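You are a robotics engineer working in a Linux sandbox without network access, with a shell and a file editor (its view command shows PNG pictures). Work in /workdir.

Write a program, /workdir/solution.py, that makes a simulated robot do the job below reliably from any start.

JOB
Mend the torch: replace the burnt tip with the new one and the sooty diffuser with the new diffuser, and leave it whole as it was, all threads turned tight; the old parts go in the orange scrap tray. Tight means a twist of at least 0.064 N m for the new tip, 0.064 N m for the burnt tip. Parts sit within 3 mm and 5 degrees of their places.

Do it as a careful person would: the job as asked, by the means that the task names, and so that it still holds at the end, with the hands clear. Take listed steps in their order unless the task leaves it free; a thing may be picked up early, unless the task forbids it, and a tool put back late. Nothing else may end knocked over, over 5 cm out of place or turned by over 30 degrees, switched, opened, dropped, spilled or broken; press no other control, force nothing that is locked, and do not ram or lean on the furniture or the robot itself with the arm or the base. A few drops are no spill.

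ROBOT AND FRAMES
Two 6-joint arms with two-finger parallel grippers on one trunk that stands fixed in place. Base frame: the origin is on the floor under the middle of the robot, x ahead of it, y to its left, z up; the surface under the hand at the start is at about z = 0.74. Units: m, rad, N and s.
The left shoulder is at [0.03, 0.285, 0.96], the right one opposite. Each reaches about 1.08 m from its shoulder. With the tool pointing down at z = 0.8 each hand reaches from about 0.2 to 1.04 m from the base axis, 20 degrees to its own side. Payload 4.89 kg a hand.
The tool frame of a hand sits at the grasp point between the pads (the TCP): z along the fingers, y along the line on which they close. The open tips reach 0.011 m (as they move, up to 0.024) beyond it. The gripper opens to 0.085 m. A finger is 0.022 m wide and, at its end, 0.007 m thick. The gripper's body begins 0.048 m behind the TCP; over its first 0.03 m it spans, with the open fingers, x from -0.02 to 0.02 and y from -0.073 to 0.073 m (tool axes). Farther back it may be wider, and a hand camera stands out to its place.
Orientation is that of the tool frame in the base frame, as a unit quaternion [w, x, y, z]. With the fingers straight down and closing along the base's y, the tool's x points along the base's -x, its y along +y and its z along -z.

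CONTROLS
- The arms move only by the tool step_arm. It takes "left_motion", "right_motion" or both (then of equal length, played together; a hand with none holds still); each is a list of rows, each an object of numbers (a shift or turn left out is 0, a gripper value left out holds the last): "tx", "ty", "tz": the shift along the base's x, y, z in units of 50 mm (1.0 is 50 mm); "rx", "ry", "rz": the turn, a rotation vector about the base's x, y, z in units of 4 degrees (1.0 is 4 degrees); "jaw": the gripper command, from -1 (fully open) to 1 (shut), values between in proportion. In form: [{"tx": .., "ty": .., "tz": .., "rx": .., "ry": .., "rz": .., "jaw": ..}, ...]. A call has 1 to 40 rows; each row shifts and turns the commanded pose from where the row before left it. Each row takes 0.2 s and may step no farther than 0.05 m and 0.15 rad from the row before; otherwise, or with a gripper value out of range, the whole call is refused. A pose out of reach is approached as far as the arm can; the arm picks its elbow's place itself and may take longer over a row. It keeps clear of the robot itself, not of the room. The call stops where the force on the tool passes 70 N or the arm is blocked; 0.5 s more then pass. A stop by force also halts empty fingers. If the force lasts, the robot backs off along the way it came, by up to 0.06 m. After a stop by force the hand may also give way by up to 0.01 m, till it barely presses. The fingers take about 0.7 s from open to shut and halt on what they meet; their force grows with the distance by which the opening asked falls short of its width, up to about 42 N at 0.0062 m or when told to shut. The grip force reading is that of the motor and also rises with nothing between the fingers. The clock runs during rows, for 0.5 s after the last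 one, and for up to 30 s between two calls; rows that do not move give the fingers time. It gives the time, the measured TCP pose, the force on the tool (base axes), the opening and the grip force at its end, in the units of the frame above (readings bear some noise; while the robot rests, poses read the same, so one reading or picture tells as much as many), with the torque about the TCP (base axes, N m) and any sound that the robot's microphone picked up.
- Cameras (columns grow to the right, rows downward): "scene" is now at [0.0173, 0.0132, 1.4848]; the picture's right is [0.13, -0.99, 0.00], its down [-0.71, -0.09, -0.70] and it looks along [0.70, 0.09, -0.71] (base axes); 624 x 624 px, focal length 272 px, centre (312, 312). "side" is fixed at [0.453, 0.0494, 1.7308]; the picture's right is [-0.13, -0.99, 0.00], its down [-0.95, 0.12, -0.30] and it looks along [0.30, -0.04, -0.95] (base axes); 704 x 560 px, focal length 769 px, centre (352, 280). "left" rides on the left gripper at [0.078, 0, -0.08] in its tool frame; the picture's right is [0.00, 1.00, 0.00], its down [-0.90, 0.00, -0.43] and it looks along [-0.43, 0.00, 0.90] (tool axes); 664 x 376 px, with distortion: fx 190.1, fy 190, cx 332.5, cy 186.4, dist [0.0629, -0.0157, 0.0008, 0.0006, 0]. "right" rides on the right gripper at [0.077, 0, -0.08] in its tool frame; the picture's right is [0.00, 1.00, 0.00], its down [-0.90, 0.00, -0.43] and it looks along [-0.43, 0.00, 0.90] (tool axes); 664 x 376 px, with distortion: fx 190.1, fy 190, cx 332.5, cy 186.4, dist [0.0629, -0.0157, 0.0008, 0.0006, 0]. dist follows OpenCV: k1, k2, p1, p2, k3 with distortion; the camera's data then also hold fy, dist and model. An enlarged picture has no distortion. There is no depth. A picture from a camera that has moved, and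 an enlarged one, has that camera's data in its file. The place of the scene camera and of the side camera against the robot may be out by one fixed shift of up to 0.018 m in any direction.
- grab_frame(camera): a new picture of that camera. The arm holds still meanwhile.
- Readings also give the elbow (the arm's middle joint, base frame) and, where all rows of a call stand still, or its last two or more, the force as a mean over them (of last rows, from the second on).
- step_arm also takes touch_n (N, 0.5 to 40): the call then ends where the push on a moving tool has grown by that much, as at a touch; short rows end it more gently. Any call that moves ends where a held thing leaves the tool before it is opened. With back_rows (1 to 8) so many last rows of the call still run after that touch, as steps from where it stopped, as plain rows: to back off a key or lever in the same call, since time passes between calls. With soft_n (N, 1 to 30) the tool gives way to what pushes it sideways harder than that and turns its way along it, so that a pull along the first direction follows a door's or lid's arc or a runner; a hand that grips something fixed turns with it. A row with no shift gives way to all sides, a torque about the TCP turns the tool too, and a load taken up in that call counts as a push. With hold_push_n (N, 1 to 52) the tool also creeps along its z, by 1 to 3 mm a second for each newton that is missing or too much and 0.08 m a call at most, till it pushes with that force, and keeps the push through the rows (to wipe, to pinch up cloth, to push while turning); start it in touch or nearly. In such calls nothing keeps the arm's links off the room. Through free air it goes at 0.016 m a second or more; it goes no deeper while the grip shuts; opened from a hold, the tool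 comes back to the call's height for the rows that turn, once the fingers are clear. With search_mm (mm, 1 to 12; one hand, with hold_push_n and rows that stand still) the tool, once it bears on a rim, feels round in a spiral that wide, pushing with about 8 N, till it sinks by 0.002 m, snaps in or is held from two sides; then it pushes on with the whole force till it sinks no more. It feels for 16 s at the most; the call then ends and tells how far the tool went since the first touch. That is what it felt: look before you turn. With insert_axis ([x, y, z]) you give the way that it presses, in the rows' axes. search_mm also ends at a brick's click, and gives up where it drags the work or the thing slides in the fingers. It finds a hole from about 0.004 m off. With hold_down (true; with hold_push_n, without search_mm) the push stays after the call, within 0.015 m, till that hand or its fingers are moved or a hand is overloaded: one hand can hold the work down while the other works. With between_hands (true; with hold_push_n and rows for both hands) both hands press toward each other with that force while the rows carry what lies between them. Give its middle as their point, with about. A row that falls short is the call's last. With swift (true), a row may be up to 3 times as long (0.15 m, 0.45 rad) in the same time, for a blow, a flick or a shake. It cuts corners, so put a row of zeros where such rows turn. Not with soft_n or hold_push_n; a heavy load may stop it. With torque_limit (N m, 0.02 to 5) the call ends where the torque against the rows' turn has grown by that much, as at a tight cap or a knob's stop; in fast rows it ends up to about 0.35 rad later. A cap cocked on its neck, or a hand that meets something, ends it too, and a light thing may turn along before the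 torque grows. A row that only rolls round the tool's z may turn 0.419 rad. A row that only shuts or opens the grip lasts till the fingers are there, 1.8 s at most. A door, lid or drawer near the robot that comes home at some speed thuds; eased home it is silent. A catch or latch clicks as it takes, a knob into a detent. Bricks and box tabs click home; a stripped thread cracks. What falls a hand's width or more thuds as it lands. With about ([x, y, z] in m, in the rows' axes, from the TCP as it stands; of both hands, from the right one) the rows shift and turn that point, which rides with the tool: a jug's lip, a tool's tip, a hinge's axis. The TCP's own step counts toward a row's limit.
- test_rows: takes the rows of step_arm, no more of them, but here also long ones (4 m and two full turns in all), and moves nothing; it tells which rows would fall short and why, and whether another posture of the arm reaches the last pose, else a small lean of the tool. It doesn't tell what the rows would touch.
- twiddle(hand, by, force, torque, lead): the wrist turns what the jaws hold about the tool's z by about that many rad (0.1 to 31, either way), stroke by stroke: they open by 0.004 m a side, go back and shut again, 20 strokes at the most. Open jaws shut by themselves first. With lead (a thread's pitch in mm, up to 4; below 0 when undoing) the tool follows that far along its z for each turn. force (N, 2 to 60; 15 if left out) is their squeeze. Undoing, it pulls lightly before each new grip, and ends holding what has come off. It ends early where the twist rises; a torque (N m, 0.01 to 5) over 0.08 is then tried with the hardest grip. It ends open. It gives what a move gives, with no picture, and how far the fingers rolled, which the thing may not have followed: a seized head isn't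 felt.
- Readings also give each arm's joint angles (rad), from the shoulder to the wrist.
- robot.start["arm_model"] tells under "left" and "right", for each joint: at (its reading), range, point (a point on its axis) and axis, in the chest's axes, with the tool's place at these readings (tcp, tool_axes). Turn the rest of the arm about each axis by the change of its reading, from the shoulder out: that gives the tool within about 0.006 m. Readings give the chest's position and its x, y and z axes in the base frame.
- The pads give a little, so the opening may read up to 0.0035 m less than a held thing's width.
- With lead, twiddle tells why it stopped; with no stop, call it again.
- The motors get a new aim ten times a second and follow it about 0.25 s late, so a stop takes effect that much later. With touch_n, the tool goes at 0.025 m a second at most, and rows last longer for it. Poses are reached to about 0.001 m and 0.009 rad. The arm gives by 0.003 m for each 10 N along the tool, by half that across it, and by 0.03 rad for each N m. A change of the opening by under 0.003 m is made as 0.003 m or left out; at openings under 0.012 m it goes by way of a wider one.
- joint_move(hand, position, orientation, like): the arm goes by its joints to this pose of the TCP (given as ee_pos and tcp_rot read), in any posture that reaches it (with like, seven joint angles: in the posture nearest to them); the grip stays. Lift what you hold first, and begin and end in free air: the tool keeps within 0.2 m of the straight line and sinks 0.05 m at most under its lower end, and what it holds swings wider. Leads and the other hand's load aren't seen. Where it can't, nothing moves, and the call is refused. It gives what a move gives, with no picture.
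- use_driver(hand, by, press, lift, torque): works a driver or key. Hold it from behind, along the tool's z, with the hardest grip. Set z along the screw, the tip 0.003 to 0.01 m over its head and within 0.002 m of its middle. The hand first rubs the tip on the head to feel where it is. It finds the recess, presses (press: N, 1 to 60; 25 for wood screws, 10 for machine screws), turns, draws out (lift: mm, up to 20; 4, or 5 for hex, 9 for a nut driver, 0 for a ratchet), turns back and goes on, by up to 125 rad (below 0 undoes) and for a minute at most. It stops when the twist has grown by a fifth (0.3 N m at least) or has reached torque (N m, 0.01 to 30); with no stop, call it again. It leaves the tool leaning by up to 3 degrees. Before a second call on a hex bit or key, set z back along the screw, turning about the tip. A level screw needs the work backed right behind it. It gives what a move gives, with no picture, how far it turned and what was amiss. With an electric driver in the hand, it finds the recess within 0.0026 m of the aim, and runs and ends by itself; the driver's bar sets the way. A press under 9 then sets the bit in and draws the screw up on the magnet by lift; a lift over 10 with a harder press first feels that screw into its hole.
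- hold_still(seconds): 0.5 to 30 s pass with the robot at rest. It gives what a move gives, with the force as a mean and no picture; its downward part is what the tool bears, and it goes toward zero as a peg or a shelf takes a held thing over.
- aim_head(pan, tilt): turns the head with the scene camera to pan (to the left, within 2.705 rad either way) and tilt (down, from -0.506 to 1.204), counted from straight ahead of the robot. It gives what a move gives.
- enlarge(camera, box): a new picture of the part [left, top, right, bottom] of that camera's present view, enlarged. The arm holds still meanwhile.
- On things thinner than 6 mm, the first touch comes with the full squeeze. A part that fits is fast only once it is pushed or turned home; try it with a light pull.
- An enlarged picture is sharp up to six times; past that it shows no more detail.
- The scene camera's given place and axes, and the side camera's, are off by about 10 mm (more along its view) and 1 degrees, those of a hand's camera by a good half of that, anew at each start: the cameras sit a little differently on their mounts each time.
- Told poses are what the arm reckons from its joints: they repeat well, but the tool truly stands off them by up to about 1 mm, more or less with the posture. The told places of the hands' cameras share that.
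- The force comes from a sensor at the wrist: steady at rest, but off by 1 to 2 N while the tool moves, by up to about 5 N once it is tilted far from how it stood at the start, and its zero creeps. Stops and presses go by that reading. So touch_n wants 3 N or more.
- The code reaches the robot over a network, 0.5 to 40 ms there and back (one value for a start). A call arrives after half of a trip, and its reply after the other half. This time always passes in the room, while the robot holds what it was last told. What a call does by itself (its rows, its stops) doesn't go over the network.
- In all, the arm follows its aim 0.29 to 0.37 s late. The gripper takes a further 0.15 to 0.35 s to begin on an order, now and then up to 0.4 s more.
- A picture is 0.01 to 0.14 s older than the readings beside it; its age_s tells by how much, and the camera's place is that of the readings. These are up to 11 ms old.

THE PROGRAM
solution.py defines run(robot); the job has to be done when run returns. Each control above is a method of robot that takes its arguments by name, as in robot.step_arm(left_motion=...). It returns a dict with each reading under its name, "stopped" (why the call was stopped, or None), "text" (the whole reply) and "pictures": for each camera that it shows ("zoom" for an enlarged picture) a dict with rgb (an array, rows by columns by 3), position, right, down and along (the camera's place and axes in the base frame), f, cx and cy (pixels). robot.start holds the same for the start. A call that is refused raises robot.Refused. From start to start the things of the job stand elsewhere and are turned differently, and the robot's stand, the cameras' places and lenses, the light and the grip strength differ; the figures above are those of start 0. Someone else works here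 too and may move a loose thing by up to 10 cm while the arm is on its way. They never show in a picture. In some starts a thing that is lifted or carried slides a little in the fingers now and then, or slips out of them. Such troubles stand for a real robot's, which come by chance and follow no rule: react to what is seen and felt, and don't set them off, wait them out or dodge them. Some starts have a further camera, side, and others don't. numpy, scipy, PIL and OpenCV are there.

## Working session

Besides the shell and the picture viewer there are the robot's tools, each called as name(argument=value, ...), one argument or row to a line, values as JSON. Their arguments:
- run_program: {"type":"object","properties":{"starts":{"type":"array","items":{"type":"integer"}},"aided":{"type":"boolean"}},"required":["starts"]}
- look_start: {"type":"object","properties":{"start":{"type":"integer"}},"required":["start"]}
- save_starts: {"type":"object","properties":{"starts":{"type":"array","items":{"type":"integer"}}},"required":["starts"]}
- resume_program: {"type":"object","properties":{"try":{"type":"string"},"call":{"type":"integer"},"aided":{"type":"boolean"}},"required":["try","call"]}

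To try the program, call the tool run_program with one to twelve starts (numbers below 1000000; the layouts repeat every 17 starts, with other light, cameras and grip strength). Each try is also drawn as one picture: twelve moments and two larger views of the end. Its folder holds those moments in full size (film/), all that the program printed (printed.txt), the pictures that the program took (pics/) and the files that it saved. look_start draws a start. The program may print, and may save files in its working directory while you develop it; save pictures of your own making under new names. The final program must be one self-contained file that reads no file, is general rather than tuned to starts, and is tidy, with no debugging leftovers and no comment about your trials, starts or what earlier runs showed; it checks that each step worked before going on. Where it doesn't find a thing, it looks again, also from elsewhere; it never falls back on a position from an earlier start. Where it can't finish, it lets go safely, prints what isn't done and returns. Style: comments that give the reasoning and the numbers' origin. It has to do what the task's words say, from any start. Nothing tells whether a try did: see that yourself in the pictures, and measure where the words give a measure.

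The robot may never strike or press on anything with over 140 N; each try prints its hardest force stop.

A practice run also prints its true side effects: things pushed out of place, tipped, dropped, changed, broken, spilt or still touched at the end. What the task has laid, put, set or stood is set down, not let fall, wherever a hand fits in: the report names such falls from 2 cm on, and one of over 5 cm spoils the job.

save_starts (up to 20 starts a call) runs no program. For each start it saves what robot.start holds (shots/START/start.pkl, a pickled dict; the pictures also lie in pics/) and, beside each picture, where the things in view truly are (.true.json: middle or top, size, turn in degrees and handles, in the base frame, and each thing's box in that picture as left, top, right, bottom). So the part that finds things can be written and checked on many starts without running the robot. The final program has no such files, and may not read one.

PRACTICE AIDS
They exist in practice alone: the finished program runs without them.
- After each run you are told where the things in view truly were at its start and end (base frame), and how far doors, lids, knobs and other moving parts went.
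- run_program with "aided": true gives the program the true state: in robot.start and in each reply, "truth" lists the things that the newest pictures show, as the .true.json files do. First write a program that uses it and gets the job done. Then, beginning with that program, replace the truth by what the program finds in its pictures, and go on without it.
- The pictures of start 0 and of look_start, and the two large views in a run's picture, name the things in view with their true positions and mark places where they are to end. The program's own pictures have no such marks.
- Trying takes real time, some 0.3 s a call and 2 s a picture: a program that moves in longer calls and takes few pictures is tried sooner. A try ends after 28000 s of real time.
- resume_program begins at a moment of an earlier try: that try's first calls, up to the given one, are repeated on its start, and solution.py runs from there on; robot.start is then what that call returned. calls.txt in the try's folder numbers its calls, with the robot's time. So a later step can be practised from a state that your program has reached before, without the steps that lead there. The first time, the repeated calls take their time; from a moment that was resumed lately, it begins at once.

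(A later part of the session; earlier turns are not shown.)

run_program(
  starts=[115,116,120,124,125,126,128,135,131,132,133,134],
  aided=true,
)

```text
start 115: the program ran to its end; ended at 709 s after 262 calls; force stops 0; side effects: none; picture: runs/017_start115/film.png
truly, at the start (base frame, m): new diffuser middle [0.662, 0.02, 0.751], turned -148.0 degrees; new tip middle [0.598, -0.141, 0.758], turned -155.0 degrees; torch nozzle middle [0.784, 0.0, 0.861], turned -90.0 degrees; burnt tip middle [0.784, 0.0, 0.875], turned -90.0 degrees; orange scrap tray top [0.791, 0.195, 0.744], turned -94.0 degrees; orange scrap tray middle [0.791, 0.195, 0.755], turned -94.0 degrees
truly, at the end (base frame, m): new diffuser middle [0.784, 0.0, 0.852], turned -152.0 degrees; new tip middle [0.597, -0.068, 0.746], turned -96.0 degrees; torch nozzle middle [0.516, 0.027, 0.754], turned 153.0 degrees; burnt tip middle [0.798, 0.214, 0.75], turned -57.0 degrees; sooty diffuser middle [0.796, 0.175, 0.755], turned -76.0 degrees; orange scrap tray top [0.791, 0.195, 0.744], turned -94.0 degrees
Setback: the nozzle slipped out of the fingers.
Setback: the burnt tip slipped out of the fingers.
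Setback: the new tip slipped out of the fingers.
Setback: the new tip slipped out of the fingers.
Setback: there is no clear way for the arm.
Setback: there is no clear way for the arm.
Setback: there is no clear way for the arm.
Setback: there is no clear way for the arm.
Setback: there is no clear way for the arm.
Setback: there is no clear way for the arm.
Not done: screw the new tip in (there is no clear way for the arm); press the nozzle on.
sim 709 s, cpu 21 s, calls 262

start 116: the program ran to its end; ended at 706 s after 299 calls; force stops 0; side effects: tn nozzle on the floor; picture: runs/017_start116/film.png
truly, at the start (base frame, m): new diffuser middle [0.698, -0.283, 0.751], turned 171.0 degrees; new tip middle [0.738, -0.25, 0.758], turned 126.0 degrees; torch nozzle middle [0.784, -0.15, 0.861], turned -90.0 degrees; burnt tip middle [0.784, -0.15, 0.875], turned -90.0 degrees; sooty diffuser middle [0.784, -0.15, 0.852], turned -90.0 degrees; orange scrap tray top [0.722, 0.086, 0.744], turned -53.0 degrees
truly, at the end (base frame, m): new diffuser middle [0.698, -0.283, 0.751], turned 171.0 degrees; new tip middle [0.738, -0.25, 0.758], turned 126.0 degrees; torch nozzle middle [0.432, -0.355, 0.014], turned 55.0 degrees; burnt tip middle [0.784, -0.15, 0.875], turned -90.0 degrees; sooty diffuser middle [0.784, -0.15, 0.852], turned -90.0 degrees; orange scrap tray top [0.722, 0.086, 0.744], turned -53.0 degrees
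Setback: the nozzle slipped out of the fingers.
Setback: the nozzle is nowhere in sight.
Setback: the nozzle is nowhere in sight.
Setback: the nozzle is nowhere in sight.
Setback: the nozzle is nowhere in sight.
Setback: the nozzle is nowhere in sight.
Setback: the nozzle is nowhere in sight.
Setback: the nozzle is nowhere in sight.
Not done: pull the nozzle off (the nozzle is nowhere in sight); unscrew the burnt tip; put the burnt tip in the tray; lift the sooty diffuser off; put the sooty diffuser in the tray; slip the new diffuser on; screw the new tip in; press the nozzle on.
sim 706 s, cpu 25 s, calls 299

start 120: the program ran to its end; ended at 2584 s after 1025 calls; force stops 0; side effects: tn diffuser old was dropped, not set down; tn tip old was dropped, not set down; picture: runs/017_start120/film.png
truly, at the start (base frame, m): new diffuser middle [0.714, -0.258, 0.751], turned 155.0 degrees; new tip middle [0.926, -0.3, 0.758], turned -30.0 degrees; torch nozzle middle [0.784, -0.1, 0.861], turned -90.0 degrees; burnt tip middle [0.784, -0.1, 0.875], turned -90.0 degrees; orange scrap tray top [0.722, 0.103, 0.744], turned -67.0 degrees; orange scrap tray middle [0.722, 0.103, 0.755], turned -67.0 degrees
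truly, at the end (base frame, m): new diffuser middle [0.784, -0.1, 0.852], turned -123.0 degrees; new tip middle [0.784, -0.1, 0.875], turned 26.0 degrees; torch nozzle middle [0.784, -0.1, 0.861], turned -142.0 degrees; burnt tip middle [0.771, 0.067, 0.75], turned 138.0 degrees; sooty diffuser middle [0.751, 0.027, 0.751], turned -87.0 degrees; orange scrap tray top [0.723, 0.104, 0.744], turned -63.0 degrees
Setback: the nozzle slipped out of the fingers.
Setback: the burnt tip slipped out of the fingers.
Setback: the burnt tip slipped out of the fingers.
Setback: the sooty diffuser slipped out of the fingers.
Setback: the sooty diffuser is nowhere in sight.
Setback: the sooty diffuser is nowhere in sight.
Setback: the sooty diffuser is nowhere in sight.
Setback: the right arm was held up on its way.
Setback: the sooty diffuser has moved.
Setback: the sooty diffuser has moved.
Setback: the sooty diffuser has moved.
Setback: the new diffuser slipped out of the fingers.
Setback: the new diffuser slipped out of the fingers.
Setback: the new tip slipped out of the fingers.
Setback: the new tip slipped out of the fingers.
The new tip bore a twist of 0.16 N m.
Setback: the nozzle slipped out of the fingers.
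Not done: put the sooty diffuser in the tray (the sooty diffuser has moved).
sim 2584 s, cpu 129 s, calls 1025

start 124: the program ran to its end; ended at 1041 s after 391 calls; force stops 0; side effects: tn tip old was dropped, not set down; tn diffuser old was dropped, not set down; picture: runs/017_start124/film.png
truly, at the start (base frame, m): new diffuser middle [0.708, -0.169, 0.751], turned -29.0 degrees; new tip middle [0.822, -0.117, 0.758], turned 30.0 degrees; torch nozzle middle [0.834, 0.0, 0.861], turned -90.0 degrees; burnt tip middle [0.834, 0.0, 0.875], turned -90.0 degrees; orange scrap tray top [0.737, 0.174, 0.744], turned -121.0 degrees; orange scrap tray middle [0.737, 0.174, 0.755], turned -121.0 degrees
truly, at the end (base frame, m): new diffuser middle [0.834, 0.0, 0.852], turned -64.0 degrees; new tip middle [0.834, 0.0, 0.875], turned -142.0 degrees; torch nozzle middle [0.834, 0.0, 0.861], turned 179.0 degrees; burnt tip middle [0.749, 0.171, 0.75], turned -63.0 degrees; sooty diffuser middle [0.719, 0.141, 0.755], turned -56.0 degrees; orange scrap tray top [0.737, 0.174, 0.744], turned -121.0 degrees
Setback: the nozzle slipped out of the fingers.
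Setback: the burnt tip slipped out of the fingers.
Setback: there is no room to put the sooty diffuser down.
Setback: there is no room to put the sooty diffuser down.
Setback: there is no room to put the sooty diffuser down.
Setback: there is no room to put the sooty diffuser down.
Setback: there is no room to put the sooty diffuser down.
Setback: there is no room to put the sooty diffuser down.
Setback: there is no room to put the sooty diffuser down.
Setback: there is no room to put the sooty diffuser down.
Setback: the sooty diffuser slipped out of the fingers.
Setback: the new diffuser slipped out of the fingers.
Setback: the new diffuser slipped out of the fingers.
Setback: the hand cannot get at the new tip.
Setback: the new tip slipped out of the fingers.
The new tip bore a twist of 0.14 N m.
Setback: the nozzle met no seat.
Not done: put the sooty diffuser in the tray (there is no room to put the sooty diffuser down).
sim 1041 s, cpu 39 s, calls 391

start 125: the program ran to its end; ended at 604 s after 231 calls; force stops 0; side effects: tn diffuser old was dropped, not set down; picture: runs/017_start125/film.png
truly, at the start (base frame, m): new diffuser middle [0.686, -0.258, 0.751], turned -171.0 degrees; new tip middle [0.796, -0.296, 0.758], turned 80.0 degrees; torch nozzle middle [0.834, -0.1, 0.861], turned -90.0 degrees; burnt tip middle [0.834, -0.1, 0.875], turned -90.0 degrees; orange scrap tray top [0.789, 0.095, 0.744], turned -70.0 degrees
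truly, at the end (base frame, m): new diffuser middle [0.834, -0.1, 0.852], turned -160.0 degrees; new tip middle [0.856, -0.123, 0.756], turned -83.0 degrees; torch nozzle middle [0.65, -0.168, 0.776], turned -92.0 degrees; burnt tip middle [0.783, 0.113, 0.75], turned 118.0 degrees; sooty diffuser middle [0.795, 0.078, 0.755], turned -85.0 degrees; orange scrap tray top [0.789, 0.095, 0.744], turned -70.0 degrees
Setback: XX caught again.
Setback: the nozzle touched down too early.
Setback: the burnt tip slipped out of the fingers.
Setback: the sooty diffuser slipped out of the fingers.
Setback: the new tip slipped out of the fingers.
Setback: the new tip slipped out of the fingers.
Setback: there is no clear way for the arm.
Setback: there is no clear way for the arm.
Setback: there is no clear way for the arm.
Setback: there is no clear way for the arm.
Setback: there is no clear way for the arm.
Setback: there is no clear way for the arm.
Not done: screw the new tip in (there is no clear way for the arm); press the nozzle on.
sim 604 s, cpu 21 s, calls 231

start 126: the program ran to its end; ended at 1151 s after 442 calls; force stops 0; side effects: none; picture: runs/017_start126/film.png
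truly, at the start (base frame, m): new diffuser middle [0.807, -0.136, 0.751], turned -172.0 degrees; new tip middle [0.675, -0.105, 0.758], turned -107.0 degrees; torch nozzle middle [0.784, -0.05, 0.861], turned -90.0 degrees; burnt tip middle [0.784, -0.05, 0.875], turned -90.0 degrees; orange scrap tray top [0.682, 0.174, 0.744], turned -109.0 degrees; orange scrap tray middle [0.682, 0.174, 0.755], turned -109.0 degrees
truly, at the end (base frame, m): new diffuser middle [0.784, -0.05, 0.852], turned 61.0 degrees; new tip middle [0.784, -0.05, 0.875], turned -37.0 degrees; torch nozzle middle [0.784, -0.05, 0.861], turned 107.0 degrees; burnt tip middle [0.692, 0.19, 0.75], turned 125.0 degrees; sooty diffuser middle [0.689, 0.148, 0.753], turned -42.0 degrees; orange scrap tray top [0.683, 0.174, 0.744], turned -109.0 degrees
Setback: the nozzle slipped out of the fingers.
Setback: the burnt tip slipped out of the fingers.
Setback: the sooty diffuser slipped out of the fingers.
Setback: the new diffuser slipped out of the fingers.
Setback: the new tip slipped out of the fingers.
The new tip bore a twist of 0.16 N m.
The torch is mended and the old parts are in the tray.
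sim 1151 s, cpu 32 s, calls 442

start 128: the program ran to its end; ended at 2750 s after 1051 calls; force stops 0; side effects: none; picture: runs/017_start128/film.png
truly, at the start (base frame, m): new diffuser middle [0.686, 0.036, 0.751], turned 132.0 degrees; new tip middle [0.686, -0.16, 0.758], turned -47.0 degrees; torch nozzle middle [0.784, 0.0, 0.861], turned -90.0 degrees; burnt tip middle [0.784, 0.0, 0.875], turned -90.0 degrees; orange scrap tray top [0.639, 0.214, 0.744], turned -63.0 degrees; orange scrap tray middle [0.639, 0.214, 0.755], turned -63.0 degrees
truly, at the end (base frame, m): new diffuser middle [0.784, 0.0, 0.852], turned -145.0 degrees; new tip middle [0.784, 0.0, 0.875], turned -37.0 degrees; torch nozzle middle [0.784, 0.0, 0.861], turned -92.0 degrees; burnt tip middle [0.687, 0.54, 0.746], turned 114.0 degrees; sooty diffuser middle [0.632, 0.232, 0.754], turned -50.0 degrees; orange scrap tray top [0.639, 0.215, 0.744], turned -63.0 degrees
Setback: the nozzle slipped out of the fingers.
Setback: the burnt tip slipped out of the fingers.
Setback: the burnt tip slipped out of the fingers.
Setback: the burnt tip is nowhere in sight.
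Setback: the burnt tip is nowhere in sight.
Setback: the burnt tip is nowhere in sight.
Setback: the burnt tip is nowhere in sight.
Setback: the burnt tip is nowhere in sight.
Setback: the burnt tip is nowhere in sight.
Setback: the sooty diffuser slipped out of the fingers.
Setback: the new diffuser slipped out of the fingers.
The new tip bore a twist of 0.13 N m.
Not done: put the burnt tip in the tray (the burnt tip is nowhere in sight).
sim 2750 s, cpu 173 s, calls 1051

start 135: the program ran to its end; ended at 990 s after 363 calls; force stops 0; side effects: none; picture: runs/017_start135/film.png
truly, at the start (base frame, m): new diffuser middle [0.528, -0.057, 0.751], turned 95.0 degrees; new tip middle [0.722, -0.035, 0.768], turned -128.0 degrees; torch nozzle middle [0.684, -0.05, 0.861], turned -90.0 degrees; burnt tip middle [0.684, -0.05, 0.875], turned -90.0 degrees; orange scrap tray top [0.611, 0.218, 0.744], turned -118.0 degrees; orange scrap tray middle [0.611, 0.218, 0.755], turned -118.0 degrees
truly, at the end (base frame, m): new diffuser middle [0.684, -0.05, 0.852], turned 91.0 degrees; new tip middle [0.684, -0.05, 0.875], turned 32.0 degrees; torch nozzle middle [0.684, -0.05, 0.861], turned -88.0 degrees; burnt tip middle [0.621, 0.233, 0.75], turned -154.0 degrees; sooty diffuser middle [0.605, 0.201, 0.754], turned 40.0 degrees; orange scrap tray top [0.611, 0.218, 0.744], turned -118.0 degrees
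Setback: the burnt tip slipped out of the fingers.
Setback: the sooty diffuser slipped out of the fingers.
Setback: the new tip slipped out of the fingers.
Setback: the new tip slipped out of the fingers.
The new tip bore a twist of 0.17 N m.
The torch is mended and the old parts are in the tray.
sim 990 s, cpu 28 s, calls 363

start 131: the program ran to its end; ended at 1187 s after 457 calls; force stops 0; side effects: tn tip old was dropped, not set down; picture: runs/017_start131/film.png
truly, at the start (base frame, m): new diffuser middle [0.563, -0.11, 0.751], turned -34.0 degrees; new tip middle [0.584, -0.012, 0.758], turned -154.0 degrees; torch nozzle middle [0.734, -0.05, 0.861], turned -90.0 degrees; burnt tip middle [0.734, -0.05, 0.875], turned -90.0 degrees; orange scrap tray top [0.62, 0.138, 0.744], turned -106.0 degrees; orange scrap tray middle [0.62, 0.138, 0.755], turned -106.0 degrees
truly, at the end (base frame, m): new diffuser middle [0.734, -0.05, 0.852], turned 1.0 degrees; new tip middle [0.734, -0.05, 0.875], turned 31.0 degrees; torch nozzle middle [0.734, -0.05, 0.861], turned -35.0 degrees; burnt tip middle [0.617, 0.181, 0.75], turned 10.0 degrees; sooty diffuser middle [0.609, 0.12, 0.755], turned -179.0 degrees; orange scrap tray top [0.614, 0.139, 0.744], turned -110.0 degrees
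Setback: the nozzle slipped out of the fingers.
Setback: the burnt tip slipped out of the fingers.
Setback: the sooty diffuser slipped out of the fingers.
Setback: the new diffuser slipped out of the fingers.
Setback: the new tip slipped out of the fingers.
Setback: the new tip slipped out of the fingers.
The new tip bore a twist of 0.13 N m.
Setback: the nozzle met no seat.
The torch is mended and the old parts are in the tray.
sim 1187 s, cpu 40 s, calls 457

start 132: the program ran to its end; ended at 792 s after 309 calls; force stops 0; side effects: tn tip old was dropped, not set down; picture: runs/017_start132/film.png
truly, at the start (base frame, m): new diffuser middle [0.662, 0.02, 0.751], turned -148.0 degrees; new tip middle [0.598, -0.141, 0.758], turned -155.0 degrees; torch nozzle middle [0.784, 0.0, 0.861], turned -90.0 degrees; burnt tip middle [0.784, 0.0, 0.875], turned -90.0 degrees; orange scrap tray top [0.791, 0.195, 0.744], turned -94.0 degrees; orange scrap tray middle [0.791, 0.195, 0.755], turned -94.0 degrees
truly, at the end (base frame, m): new diffuser middle [0.784, 0.0, 0.852], turned -153.0 degrees; new tip middle [0.788, 0.02, 0.756], turned -65.0 degrees; torch nozzle middle [0.606, -0.068, 0.776], turned -75.0 degrees; burnt tip middle [0.781, 0.214, 0.75], turned 28.0 degrees; sooty diffuser middle [0.727, 0.169, 0.749], turned -161.0 degrees; orange scrap tray top [0.791, 0.195, 0.744], turned -94.0 degrees
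Setback: the nozzle slipped out of the fingers.
Setback: the right arm was held up on its way.
Setback: the right arm was held up on its way.
Setback: the burnt tip slipped out of the fingers.
Setback: the sooty diffuser slipped out of the fingers.
Setback: the sooty diffuser slipped out of the fingers.
Setback: the hand cannot get at the sooty diffuser.
Setback: the hand cannot get at the sooty diffuser.
Setback: the hand cannot get at the sooty diffuser.
Setback: the hand cannot get at the sooty diffuser.
Setback: the hand cannot get at the sooty diffuser.
Setback: the hand cannot get at the sooty diffuser.
Setback: the new tip slipped out of the fingers.
Setback: the hand cannot get at the new tip.
Setback: the hand cannot get at the new tip.
Setback: the hand cannot get at the new tip.
Setback: the hand cannot get at the new tip.
Setback: the hand cannot get at the new tip.
Setback: the hand cannot get at the new tip.
Setback: the hand cannot get at the new tip.
Not done: put the sooty diffuser in the tray (the hand cannot get at the sooty diffuser); screw the new tip in (the hand cannot get at the new tip); press the nozzle on.
sim 792 s, cpu 47 s, calls 309

start 133: the program ran to its end; ended at 3022 s after 1107 calls; force stops 1, the hardest at 101 N; side effects: none; picture: runs/017_start133/film.png
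truly, at the start (base frame, m): new diffuser middle [0.698, -0.283, 0.751], turned 171.0 degrees; new tip middle [0.738, -0.25, 0.758], turned 126.0 degrees; torch nozzle middle [0.784, -0.15, 0.861], turned -90.0 degrees; burnt tip middle [0.784, -0.15, 0.875], turned -90.0 degrees; orange scrap tray top [0.722, 0.087, 0.744], turned -53.0 degrees
truly, at the end (base frame, m): new diffuser middle [0.784, -0.15, 0.852], turned 161.0 degrees; new tip middle [0.784, -0.15, 0.875], turned 112.0 degrees; torch nozzle middle [0.784, -0.15, 0.861], turned -94.0 degrees; burnt tip middle [0.866, 0.065, 0.75], turned 114.0 degrees; sooty diffuser middle [0.417, 0.374, 0.75], turned -87.0 degrees; orange scrap tray top [0.893, 0.026, 0.744], turned -62.0 degrees
Setback: the nozzle slipped out of the fingers.
Setback: the burnt tip slipped out of the fingers.
Setback: the sooty diffuser slipped out of the fingers.
Setback: the sooty diffuser is nowhere in sight.
Setback: the sooty diffuser is nowhere in sight.
Setback: the sooty diffuser is nowhere in sight.
Setback: the hand is caught.
Setback: the sooty diffuser is nowhere in sight.
Setback: the sooty diffuser is nowhere in sight.
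Setback: the hand is caught.
Setback: the new tip slipped out of the fingers.
The new tip bore a twist of 0.15 N m.
Not done: put the sooty diffuser in the tray (the hand is caught).
sim 3022 s, cpu 133 s, calls 1107

start 134: the program ran to its end; ended at 1152 s after 440 calls; force stops 0; side effects: tn diffuser old was dropped, not set down; picture: runs/017_start134/film.png
truly, at the start (base frame, m): new diffuser middle [0.696, -0.187, 0.751], turned -25.0 degrees; new tip middle [0.747, -0.327, 0.758], turned -104.0 degrees; torch nozzle middle [0.784, -0.05, 0.861], turned -90.0 degrees; burnt tip middle [0.784, -0.05, 0.875], turned -90.0 degrees; orange scrap tray top [0.738, 0.22, 0.744], turned -107.0 degrees; orange scrap tray middle [0.738, 0.22, 0.755], turned -107.0 degrees
truly, at the end (base frame, m): new diffuser middle [0.784, -0.05, 0.852], turned -17.0 degrees; new tip middle [0.784, -0.05, 0.875], turned -20.0 degrees; torch nozzle middle [0.784, -0.05, 0.861], turned -56.0 degrees; burnt tip middle [0.746, 0.239, 0.75], turned -55.0 degrees; sooty diffuser middle [0.72, 0.133, 0.751], turned -67.0 degrees; orange scrap tray top [0.738, 0.22, 0.744], turned -107.0 degrees
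Setback: the nozzle slipped out of the fingers.
Setback: the burnt tip slipped out of the fingers.
Setback: the burnt tip slipped out of the fingers.
Setback: the sooty diffuser slipped out of the fingers.
Setback: the sooty diffuser has moved.
Setback: the sooty diffuser has moved.
Setback: the sooty diffuser has moved.
Setback: the sooty diffuser has moved.
Setback: the sooty diffuser has moved.
Setback: the sooty diffuser has moved.
Setback: the sooty diffuser has moved.
Setback: the new tip slipped out of the fingers.
The new tip bore a twist of 0.16 N m.
Not done: put the sooty diffuser in the tray (the sooty diffuser has moved).
sim 1152 s, cpu 37 s, calls 440
```

```bash
cd /workdir/dev; grep -n "SETBACK\|stop\|TRAY" ../runs/017_start133/log.txt | cut -c1-260 | head -50
```

```text
17:[  56.1 #22]    . r [ 0.7861 -0.1488  0.9224] yaw 11 tilt -0.2 err [0.  0.1 8.2] 0.3 w 14.1 F [-0.5 -1.1  1.3] Tz 0.01 q7 -0.00 stopped in row 19 (right hand): TOUCH
56:[ 107.5 #49] SETBACK the nozzle slipped out of the fingers 
76:[ 147.5 #69]    . r [ 0.6004 -0.1837  0.794 ] yaw 11 tilt -0.1 err [ 0.7 -0.1 37.1] 0.2 w 26.4 F [-0.5 -1.2  0.6] Tz 0.03 q7 -0.01 stopped in row 13 (right hand): TOUCH
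93:[ 306.6 #85]    . r [ 0.7839 -0.1489  0.9015] yaw -199 tilt -0.5 err [-0.4  0.3  7.8] 0.5 w 12.0 F [-0.7 -1.8  0.1] Tz 0.01 q7 -2.62 fingers rolled: -12.566 | strokes: 5 | stopped: it has come off its thread and is still held
99:[ 312.6 #89] SETBACK the burnt tip slipped out of the fingers 
104:[ 323.7 #94] TRAY [0.7246 0.0859 0.741 ] 127
130:[ 367.5 #116] TRAY [0.7248 0.0863 0.741 ] 127
134:[ 376.6 #119]    . r [0.7073 0.0992 0.7731] yaw 30 tilt 31.1 err [ 0.5  0.3 32.3] 0.4 w 12.0 F [ 0.5 -3.1  1.7] Tz 0.22 q7 -0.01 stopped in row 16 (right hand): TOUCH
140:[ 385.7 #125] TRAY [0.7246 0.0863 0.741 ] 127
162:[ 415.2 #141] SETBACK the sooty diffuser slipped out of the fingers 
167:[ 422.7 #146] TRAY [0.7249 0.086  0.741 ] 127
313:[ 722.3 #254] SETBACK the sooty diffuser is nowhere in sight 
317:[ 731.7 #258] TRAY [0.7249 0.0861 0.741 ] 127
471:[1035.0 #371] SETBACK the sooty diffuser is nowhere in sight 
475:[1044.1 #375] TRAY [0.725 0.086 0.741] 127
630:[1374.3 #490] SETBACK the sooty diffuser is nowhere in sight 
634:[1383.7 #494] TRAY [0.7246 0.0864 0.741 ] 127
758:[1637.2 #588]    . r [0.7366 0.1025 0.7584] yaw -179 tilt -0.0 err [   1.1   -4.  -192.6] 1.2 w 85.2 F [-0.9 -1.7  0. ] Tz 0.0 q7 -2.66 stopped in row 4 (right hand): the held thing left the tool; the commanded pose is now the measured one
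759:[1637.2 #588] SETBACK the hand is caught 
764:[1655.2 #593] TRAY [0.7991 0.0872 0.741 ] 135
920:[1978.5 #710] SETBACK the sooty diffuser is nowhere in sight 
924:[1987.7 #714] TRAY [0.8616 0.0811 0.741 ] 137
1074:[2294.7 #827] SETBACK the sooty diffuser is nowhere in sight 
1078:[2306.9 #831] TRAY [0.8618 0.0818 0.741 ] 137
1182:[2498.7 #909]    . r [ 0.7329 -0.0682  0.779 ] yaw -260 tilt 1.2 err [-112.5  129.   -67. ] 16.8 w 81.9 F [-11.1   0.   10.7] Tz 0.06 q7 -1.44 stops so far: 1, the hardest at 101 N | stopped in row 23 (right hand): the force on the tool passed its limit a
1183:[2499.5 #910]    . r [ 0.7307 -0.0678  0.7802] yaw -260 tilt 1.3 err [-2.2  0.4  1.2] 0.3 w 82.8 F [-10.6  -1.4   9. ] Tz -0.02 q7 -1.44 stops so far: 1, the hardest at 101 N
1184:[2507.6 #911]    . r [ 0.732  -0.068   0.9584] yaw -261 tilt 1.5 err [-0.9  0.2 -2.6] 0.8 w 85.2 F [-1.  -1.1  0.2] Tz 0.06 q7 -1.44 stops so far: 1, the hardest at 101 N
1185:[2511.0 #912]    . r [ 0.7561 -0.1945  0.8435] yaw 56 tilt 0.0 err [-0.8 -0.2 -2.5] 0.5 w 85.2 F [-0.9 -0.8  1. ] Tz 0.06 q7 -0.86 stops so far: 1, the hardest at 101 N
1188:[2515.5 #914]    . r [0.4921 0.0933 0.9587] yaw -12 tilt 0.2 err [-0.5  0.7 -2.3] 0.6 w 85.2 F [-0.4 -1.6  0.4] Tz 0.06 q7 0.88 stops so far: 1, the hardest at 101 N
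1190:[2518.9 #916]    . r [0.3594 0.3385 0.8542] yaw 9 tilt 0.2 err [ 13.9 -25.6   8.2] 2.7 w 85.2 F [-0.1 -2.   0.2] Tz 0.07 q7 0.86 right hand out of reach, approached as far as the arm can: row 11 (row 11: the arm would meet the other arm; short by 0.013 m 
1191:[2519.7 #917]    . r [0.3596 0.3383 0.854 ] yaw 9 tilt 0.2 err [ 0.2 -0.2 -0.2] 0.0 w 85.2 F [-0.3 -1.9  0.2] Tz 0.06 q7 0.86 stops so far: 1, the hardest at 101 N
1192:[2520.6 #918]    . r [0.3596 0.3383 0.854 ] yaw 9 tilt 0.2 err [   0.2   -0.2 -107. ] 0.0 w 85.2 F [-0.2 -2.   0.1] Tz 0.06 q7 0.86 right hand out of reach, approached as far as the arm can: row 1 (row 1: the arm would meet the other arm; short by 0.005 m
1193:[2528.9 #919]    . r [0.8419 0.0486 0.7499] yaw -185 tilt -0.3 err [ -1.7   2.5 -96.1] 0.8 w 87.6 F [-11.5   2.8  19. ] Tz 0.03 q7 -2.67 stops so far: 1, the hardest at 101 N
1194:[2529.7 #920]    . r [0.8419 0.0486 0.7499] yaw -185 tilt -0.3 err [0. 0. 0.] 0.0 w 87.6 F [-10.1   2.9  17.5] Tz 0.0 q7 -2.67 stops so far: 1, the hardest at 101 N
1195:[2531.1 #921]    . r [0.8408 0.0444 0.7603] yaw -185 tilt -0.1 err [  18.8    7.8 -186. ] 0.6 w 85.2 F [-0.5 -1.3  0.6] Tz 0.04 q7 -2.67 stops so far: 1, the hardest at 101 N | stopped in row 5 (right hand): the held thing left the tool; the commanded pos
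1196:[2531.1 #921] SETBACK the hand is caught 
1197:[2531.9 #922]    . r [0.8408 0.0444 0.7601] yaw -185 tilt -0.1 err [-0.  -3.6 -0.4] 0.1 w 85.2 F [-0.4 -1.6  0.4] Tz 0.04 q7 -2.67 stops so far: 1, the hardest at 101 N
1198:[2540.6 #923]    . r [0.8206 0.0324 0.9564] yaw -185 tilt -0.1 err [ 0.7 -3.   0.3] 0.0 w 85.2 F [-0.7 -1.6  0.7] Tz 0.05 q7 -2.67 stops so far: 1, the hardest at 101 N
1199:[2541.4 #924]    . r [0.8206 0.0327 0.9603] yaw -185 tilt -0.1 err [ 1.2 -2.4 -0.7] 0.0 w 85.2 F [-0.8 -1.4  0. ] Tz 0.04 q7 -2.67 stops so far: 1, the hardest at 101 N
1202:[2550.3 #925]    . r [ 0.6578 -0.2177  0.8523] yaw -33 tilt -0.1 err [ 1.3 -2.6  0.1] 0.2 w 85.2 F [-0.5 -0.6  1.4] Tz 0.06 q7 0.68 stops so far: 1, the hardest at 101 N
1203:[2552.8 #926]    . r [ 0.6487 -0.2318  0.8466] yaw -44 tilt -0.2 err [ 1.4 -2.5  0.6] 0.5 w 85.2 F [-1.  -2.3 -0. ] Tz 0.06 q7 0.86 stops so far: 1, the hardest at 101 N
1206:[2556.6 #928]    . r [ 0.6291 -0.3045  0.8463] yaw 16 tilt -0.0 err [ 0.7 -2.7  0.3] 0.3 w 85.2 F [-0.6 -1.7  0.4] Tz 0.05 q7 -0.30 stops so far: 1, the hardest at 101 N
1211:[2558.4 #930]    . r [ 0.6291 -0.3045  0.8463] yaw 16 tilt -0.0 err [ 0.7 -2.7  0.3] 0.3 w 39.9 F [-0.6 -1.7  0.3] Tz 0.06 q7 -0.30 stops so far: 1, the hardest at 101 N
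1212:[2560.8 #931]    . r [ 0.7036 -0.3107  0.8075] yaw -2 tilt 0.1 err [ 1.  -2.8  0.3] 0.2 w 39.9 F [-1.  -1.3  0.5] Tz 0.07 q7 -0.01 stops so far: 1, the hardest at 101 N
1213:[2562.1 #932]    . r [ 0.7026 -0.3087  0.8078] yaw -2 tilt 0.1 err [ 0.9 -3.   0.8] 0.2 w 39.9 F [-1.3 -1.6  0.9] Tz 0.06 q7 -0.00 stops so far: 1, the hardest at 101 N
1214:[2563.3 #933]    . r [ 0.7027 -0.3076  0.8063] yaw -2 tilt 0.1 err [ 1.  -2.5 -0.3] 0.2 w 39.9 F [-1.2 -1.8  1. ] Tz 0.06 q7 -0.00 stops so far: 1, the hardest at 101 N
1216:[2566.1 #935]    . r [ 0.7029 -0.308   0.7709] yaw -2 tilt 0.1 err [ 1.2 -2.9  0.3] 0.2 w 39.9 F [-1.1 -1.6  1.3] Tz 0.07 q7 -0.00 stops so far: 1, the hardest at 101 N
1217:[2567.5 #936]    . r [ 0.7029 -0.308   0.7708] yaw -2 tilt 0.1 err [ 1.2 -2.9  0.2] 0.2 w 19.5 F [-1.1 -1.7  1.4] Tz 0.07 q7 -0.00 stops so far: 1, the hardest at 101 N
1218:[2569.4 #937]    . r [ 0.7028 -0.3076  0.8069] yaw -2 tilt 0.1 err [ 1.1 -2.5  0.3] 0.2 w 19.5 F [-1.3 -1.2  0.7] Tz 0.05 q7 -0.00 stops so far: 1, the hardest at 101 N
1219:[2572.5 #938]    . r [ 0.7872 -0.1518  0.9209] yaw 10 tilt -0.2 err [ 1.1 -2.9  0.1] 0.5 w 19.5 F [-0.9 -1.2  0.4] Tz 0.05 q7 -0.00 stops so far: 1, the hardest at 101 N
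```

```bash
cd /workdir/dev; ./lg 017_start133 576 593 420; echo; ./lg 017_start133 902 921 420; grep -n -E "^ *(58[3-8]|90[6-9]|91[6-9]) " ../runs/017_start133/calls.txt | cut -c1-400
```

```text
[1604.1 #576] . r [0.3649 0.3558 0.96 ] yaw 6 tilt 0.2 err [0. -0.5 -1. ] 0.2 w 85.2 F [-0.9 -1.6 0.1] Tz 0.02 q7 0.93 
[1612.2 #577] . r [0.7885 -0.382 0.8449] yaw 57 tilt -0.1 err [-0. -0.3 -1.1] 0.3 w 85.2 F [-1. -1.4 0.4] Tz 0.01 q7 -1.13 
[1612.2 #578] resting [1.22 1.19 1.16 1.16 1.05]
[1612.2 #578] FIT 167 locate1 sooty diffuser [0.8296 -0.3147 0.7479] axis [-0.998 0.051 -0.034] score 0.42 sharp 0.39 moved [3. -1.3 -0.8] [-3.1 1.9 0. ] vs truth [412.6 -688.7 -2.1]
[1616.1 #579] . r [0.7537 -0.3158 0.8447] yaw -3 tilt -0.0 err [-0.1 -0.5 -1.3] 0.3 w 85.2 F [-0.9 -1. 0.2] Tz 0.03 q7 0.00 
[1616.1 #580] resting [0.97 0.88 0.83 0.8 0.79]
[1616.1 #580] FIT 168 locate2 sooty diffuser [0.8271 -0.2981 0.7444] axis [-0.035 0.999 0.017] score 0.33 sharp 0.30 moved [6.4 -7.1 2.8] [-2. -0.9 0. ] vs truth [410.1 -672.1 -5.6]
[1621.5 #581] . r [0.4932 0.0923 0.9599] yaw -11 tilt -0.1 err [0.6 -0.3 -1.1] 0.2 w 85.2 F [-0.6 -1.2 1. ] Tz 0.01 q7 0.87 
[1621.5 #582] sightings [array([0.4187, 0.3798, 0.7483]), array([0.6614, 0.1013, 0.7483]), array([0.6992, 0.0564, 0.7483]), array([0.7377, 0.1582, 0.7483]), array([0.7723, -0.1221, 0.7483]), array([0.8018, -0.1481, 0.7483])]
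[1624.7 #583] . r [0.3589 0.339 0.8546] yaw 10 tilt -0.4 err [13.5 -25.1 8.6] 2.2 w 85.2 F [-0.7 -0.7 0.8] Tz 0.02 q7 0.86 right hand out of reach, approached as far as the arm can: row 11 (row 11: the arm would meet the other arm; short by 0.011 m and 0.017 rad)
[1625.5 #584] . r [0.3591 0.339 0.8549] yaw 10 tilt -0.2 err [0.2 0. 0.3] 0.3 w 85.2 F [-0.8 -0.9 0.9] Tz 0.02 q7 0.86 
[1626.6 #585] . r [0.3592 0.3391 0.8572] yaw 10 tilt -0.2 err [0.3 0.1 -103.8] 0.3 w 85.2 F [-0.4 -1.1 -0.4] Tz 0.0 q7 0.86 right hand out of reach, approached as far as the arm can: row 2 (row 2: the arm would meet the other arm; short by 0.005 m and 0.0 rad)
[1635.2 #586] . r [0.7355 0.1065 0.7513] yaw -178 tilt -0.1 err [-0.9 3.6 -94.7] 1.2 w 86.4 F [-10.6 4. 16.6] Tz 0.22 q7 -2.67 
[1636.1 #587] . r [0.7356 0.1065 0.7513] yaw -178 tilt -0.1 err [0.1 0. 0. ] 0.0 w 86.4 F [-10.9 4.1 16.8] Tz 0.22 q7 -2.67 
[1637.2 #588] . r [0.7366 0.1025 0.7584] yaw -179 tilt -0.0 err [1.1 -4. -192.6] 1.2 w 85.2 F [-0.9 -1.7 0. ] Tz 0.0 q7 -2.66 stopped in row 4 (right hand): the held thing left the tool
[1637.2 #588] SETBACK the hand is caught 
[1638.1 #589] . r [0.7369 0.1025 0.7586] yaw -179 tilt 0.1 err [1.4 -4. 0.2] 0.1 w 85.2 F [-0.9 -1.4 -0.2] Tz 0.01 q7 -2.66 
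[1646.7 #590] . r [0.7363 0.1024 0.9548] yaw -179 tilt 0.1 err [0.8 -4.1 -1.3] 0.1 w 85.2 F [-1.3 -1.3 0.6] Tz 0.01 q7 -2.66 
[1647.6 #591] . r [0.7364 0.1027 0.9594] yaw -179 tilt -0.0 err [0.9 -3.8 -1.6] 0.0 w 85.2 F [-0.7 -1.7 0.6] Tz -0.01 q7 -2.66 
[1655.2 #592] . r [0.7259 0.0822 0.9598] yaw 28 tilt 0.0 err [1.3 -4.2 -1.2] 0.3 w 85.2 F [-1.4 -1.4 0.7] Tz 0.0 q7 -0.01 
[1655.2 #593] TRAY [0.7991 0.0872 0.741 ] 135
[1655.2 #593] FIND sooty diffuser [0.7648 -0.0675 0.9072]

[2477.8 #902] . r [0.4129 -0.2204 0.9613] yaw 11 tilt 0.2 err [0.4 -2. 0.3] 0.3 w 85.2 F [-0.9 -1.6 0.7] Tz 0.05 q7 -0.01 
[2477.8 #903] sightings [array([0.8221, -0.3311, 0.7483]), array([0.422 , 0.3825, 0.7483]), array([0.8119, -0.1301, 0.7483]), array([0.7981, -0.1316, 0.7483]), array([0.7547, -0.0789, 0.7483])]
[2482.7 #904] . r [0.7812 -0.3952 0.8465] yaw 57 tilt 0.1 err [0.4 -1.5 0.5] 0.2 w 85.2 F [-1.3 -1.4 1.1] Tz 0.05 q7 -1.14 
[2482.7 #905] resting [1.19 1.15 1.14 1.06 1.04]
[2482.7 #905] FIT 271 locate1 sooty diffuser [0.8297 -0.3166 0.7497] axis [-1. -0.027 0.015] score 0.43 sharp 0.27 moved [1.1 -0.6 -1.4] [4.5 -0.9 0. ] vs truth [412.7 -690.6 -0.3]
[2490.2 #906] . r [0.3593 0.3464 0.8461] yaw 13 tilt 0.2 err [10.7 -20.5 0.1] 1.5 w 85.2 F [-0.4 -1.4 1. ] Tz 0.06 q7 0.80 right hand out of reach, approached as far as the arm can: row 32 (row 32: the arm would meet the other arm; short by 0.006 m and 0.0 rad)
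[2491.0 #907] . r [0.3596 0.3464 0.8463] yaw 13 tilt 0.2 err [0.3 0. 0.2] 0.0 w 85.2 F [-0.4 -1.5 0.7] Tz 0.05 q7 0.80 
[2492.5 #908] . r [0.3595 0.3462 0.861 ] yaw 13 tilt 0.2 err [0.2 -0.2 -100. ] 0.1 w 85.2 F [-1. -1. 0.1] Tz 0.04 q7 0.80 right hand out of reach, approached as far as the arm can: row 4 (row 4: the arm would meet the other arm; short by 0.005 m and 0.0 rad)
[2498.7 #909] . r [0.7329 -0.0682 0.779 ] yaw -260 tilt 1.2 err [-112.5 129. -67. ] 16.8 w 81.9 F [-11.1 0. 10.7] Tz 0.06 q7 -1.44 stops so far: 1, the hardest at 101 N | stopped in row 23 (right hand): the force on the tool passed its limit at 101 N (the readings are from after the stop)
[2499.5 #910] . r [0.7307 -0.0678 0.7802] yaw -260 tilt 1.3 err [-2.2 0.4 1.2] 0.3 w 82.8 F [-10.6 -1.4 9. ] Tz -0.02 q7 -1.44 stops so far: 1, the hardest at 101 N
[2507.6 #911] . r [0.732 -0.068 0.9584] yaw -261 tilt 1.5 err [-0.9 0.2 -2.6] 0.8 w 85.2 F [-1. -1.1 0.2] Tz 0.06 q7 -1.44 stops so far: 1, the hardest at 101 N
[2511.0 #912] . r [0.7561 -0.1945 0.8435] yaw 56 tilt 0.0 err [-0.8 -0.2 -2.5] 0.5 w 85.2 F [-0.9 -0.8 1. ] Tz 0.06 q7 -0.86 stops so far: 1, the hardest at 101 N
[2511.0 #913] resting [0.83 0.83 0.8 0.77 0.77]
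[2511.0 #913] FIT 272 locate1 sooty diffuser [0.8069 -0.1346 0.7614] axis [0. 1. 0.] score 0.33 sharp 0.24 moved [-0.5 1.2 0.8] [0. -0. 0.] vs truth [389.9 -508.6 11.4]
[2515.5 #914] . r [0.4921 0.0933 0.9587] yaw -12 tilt 0.2 err [-0.5 0.7 -2.3] 0.6 w 85.2 F [-0.4 -1.6 0.4] Tz 0.06 q7 0.88 stops so far: 1, the hardest at 101 N
[2515.5 #915] sightings [array([0.4188, 0.3797, 0.7483]), array([0.8119, 0.0782, 0.7483]), array([0.7691, -0.1114, 0.7483]), array([0.8095, -0.1543, 0.7483])]
[2518.9 #916] . r [0.3594 0.3385 0.8542] yaw 9 tilt 0.2 err [13.9 -25.6 8.2] 2.7 w 85.2 F [-0.1 -2. 0.2] Tz 0.07 q7 0.86 right hand out of reach, approached as far as the arm can: row 11 (row 11: the arm would meet the other arm; short by 0.013 m and 0.017 rad) | stops so far: 1, the hardest at 101 N
[2519.7 #917] . r [0.3596 0.3383 0.854 ] yaw 9 tilt 0.2 err [0.2 -0.2 -0.2] 0.0 w 85.2 F [-0.3 -1.9 0.2] Tz 0.06 q7 0.86 stops so far: 1, the hardest at 101 N
[2520.6 #918] . r [0.3596 0.3383 0.854 ] yaw 9 tilt 0.2 err [0.2 -0.2 -107. ] 0.0 w 85.2 F [-0.2 -2. 0.1] Tz 0.06 q7 0.86 right hand out of reach, approached as far as the arm can: row 1 (row 1: the arm would meet the other arm; short by 0.005 m and 0.0 rad) | stops so far: 1, the hardest at 101 N
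[2528.9 #919] . r [0.8419 0.0486 0.7499] yaw -185 tilt -0.3 err [-1.7 2.5 -96.1] 0.8 w 87.6 F [-11.5 2.8 19. ] Tz 0.03 q7 -2.67 stops so far: 1, the hardest at 101 N
[2529.7 #920] . r [0.8419 0.0486 0.7499] yaw -185 tilt -0.3 err [0. 0. 0.] 0.0 w 87.6 F [-10.1 2.9 17.5] Tz 0.0 q7 -2.67 stops so far: 1, the hardest at 101 N
[2531.1 #921] . r [0.8408 0.0444 0.7603] yaw -185 tilt -0.1 err [18.8 7.8 -186. ] 0.6 w 85.2 F [-0.5 -1.3 0.6] Tz 0.04 q7 -2.67 stops so far: 1, the hardest at 101 N | stopped in row 5 (right hand): the held thing left the tool
[2531.1 #921] SETBACK the hand is caught 
583:583 1624.7 s step_arm
584:584 1625.5 s step_arm
585:585 1626.6 s step_arm
586:586 1635.2 s step_arm
587:587 1636.1 s step_arm
588:588 1637.2 s step_arm
906:906 2490.2 s step_arm
907:907 2491.0 s step_arm
908:908 2492.5 s step_arm
909:909 2498.7 s step_arm
916:916 2518.9 s step_arm
917:917 2519.7 s step_arm
918:918 2520.6 s step_arm
919:919 2528.9 s step_arm
```

```bash
cd /workdir/dev; grep -c "out of reach" ../runs/01[1-7]*/log.txt | grep -v ":0"; grep -h "out of reach" ../runs/01[1-7]*/log.txt | grep -v "other arm" | sed -E 's/ +/ /g' | cut -c1-330 | head -30; grep -h -o "stopped[^|]*" ../runs/01[1-7]*/log.txt | sed -E 's/[0-9]+/N/g' | sort | uniq -c | sort -rn | cut -c1-220
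```

```text
../runs/014_start123/log.txt:1
../runs/016_start128/log.txt:1
../runs/017_start120/log.txt:2
../runs/017_start133/log.txt:19
    534 stopped in row N (right hand): TOUCH
     50 stopped: the twist at the wrist rose to the torque asked for
     50 stopped: it has come off its thread and is still held
     15 stopped in row N (right hand): it sank and bears again, or is held from two sides; the commanded pose is now the measured one
     10 stopped in row N (right hand): the held thing left the tool; the commanded pose is now the measured one
      1 stopped in row N (right hand): the force on the tool passed its limit at N N (the readings are from after the stop); the commanded pose is now the measured one
```

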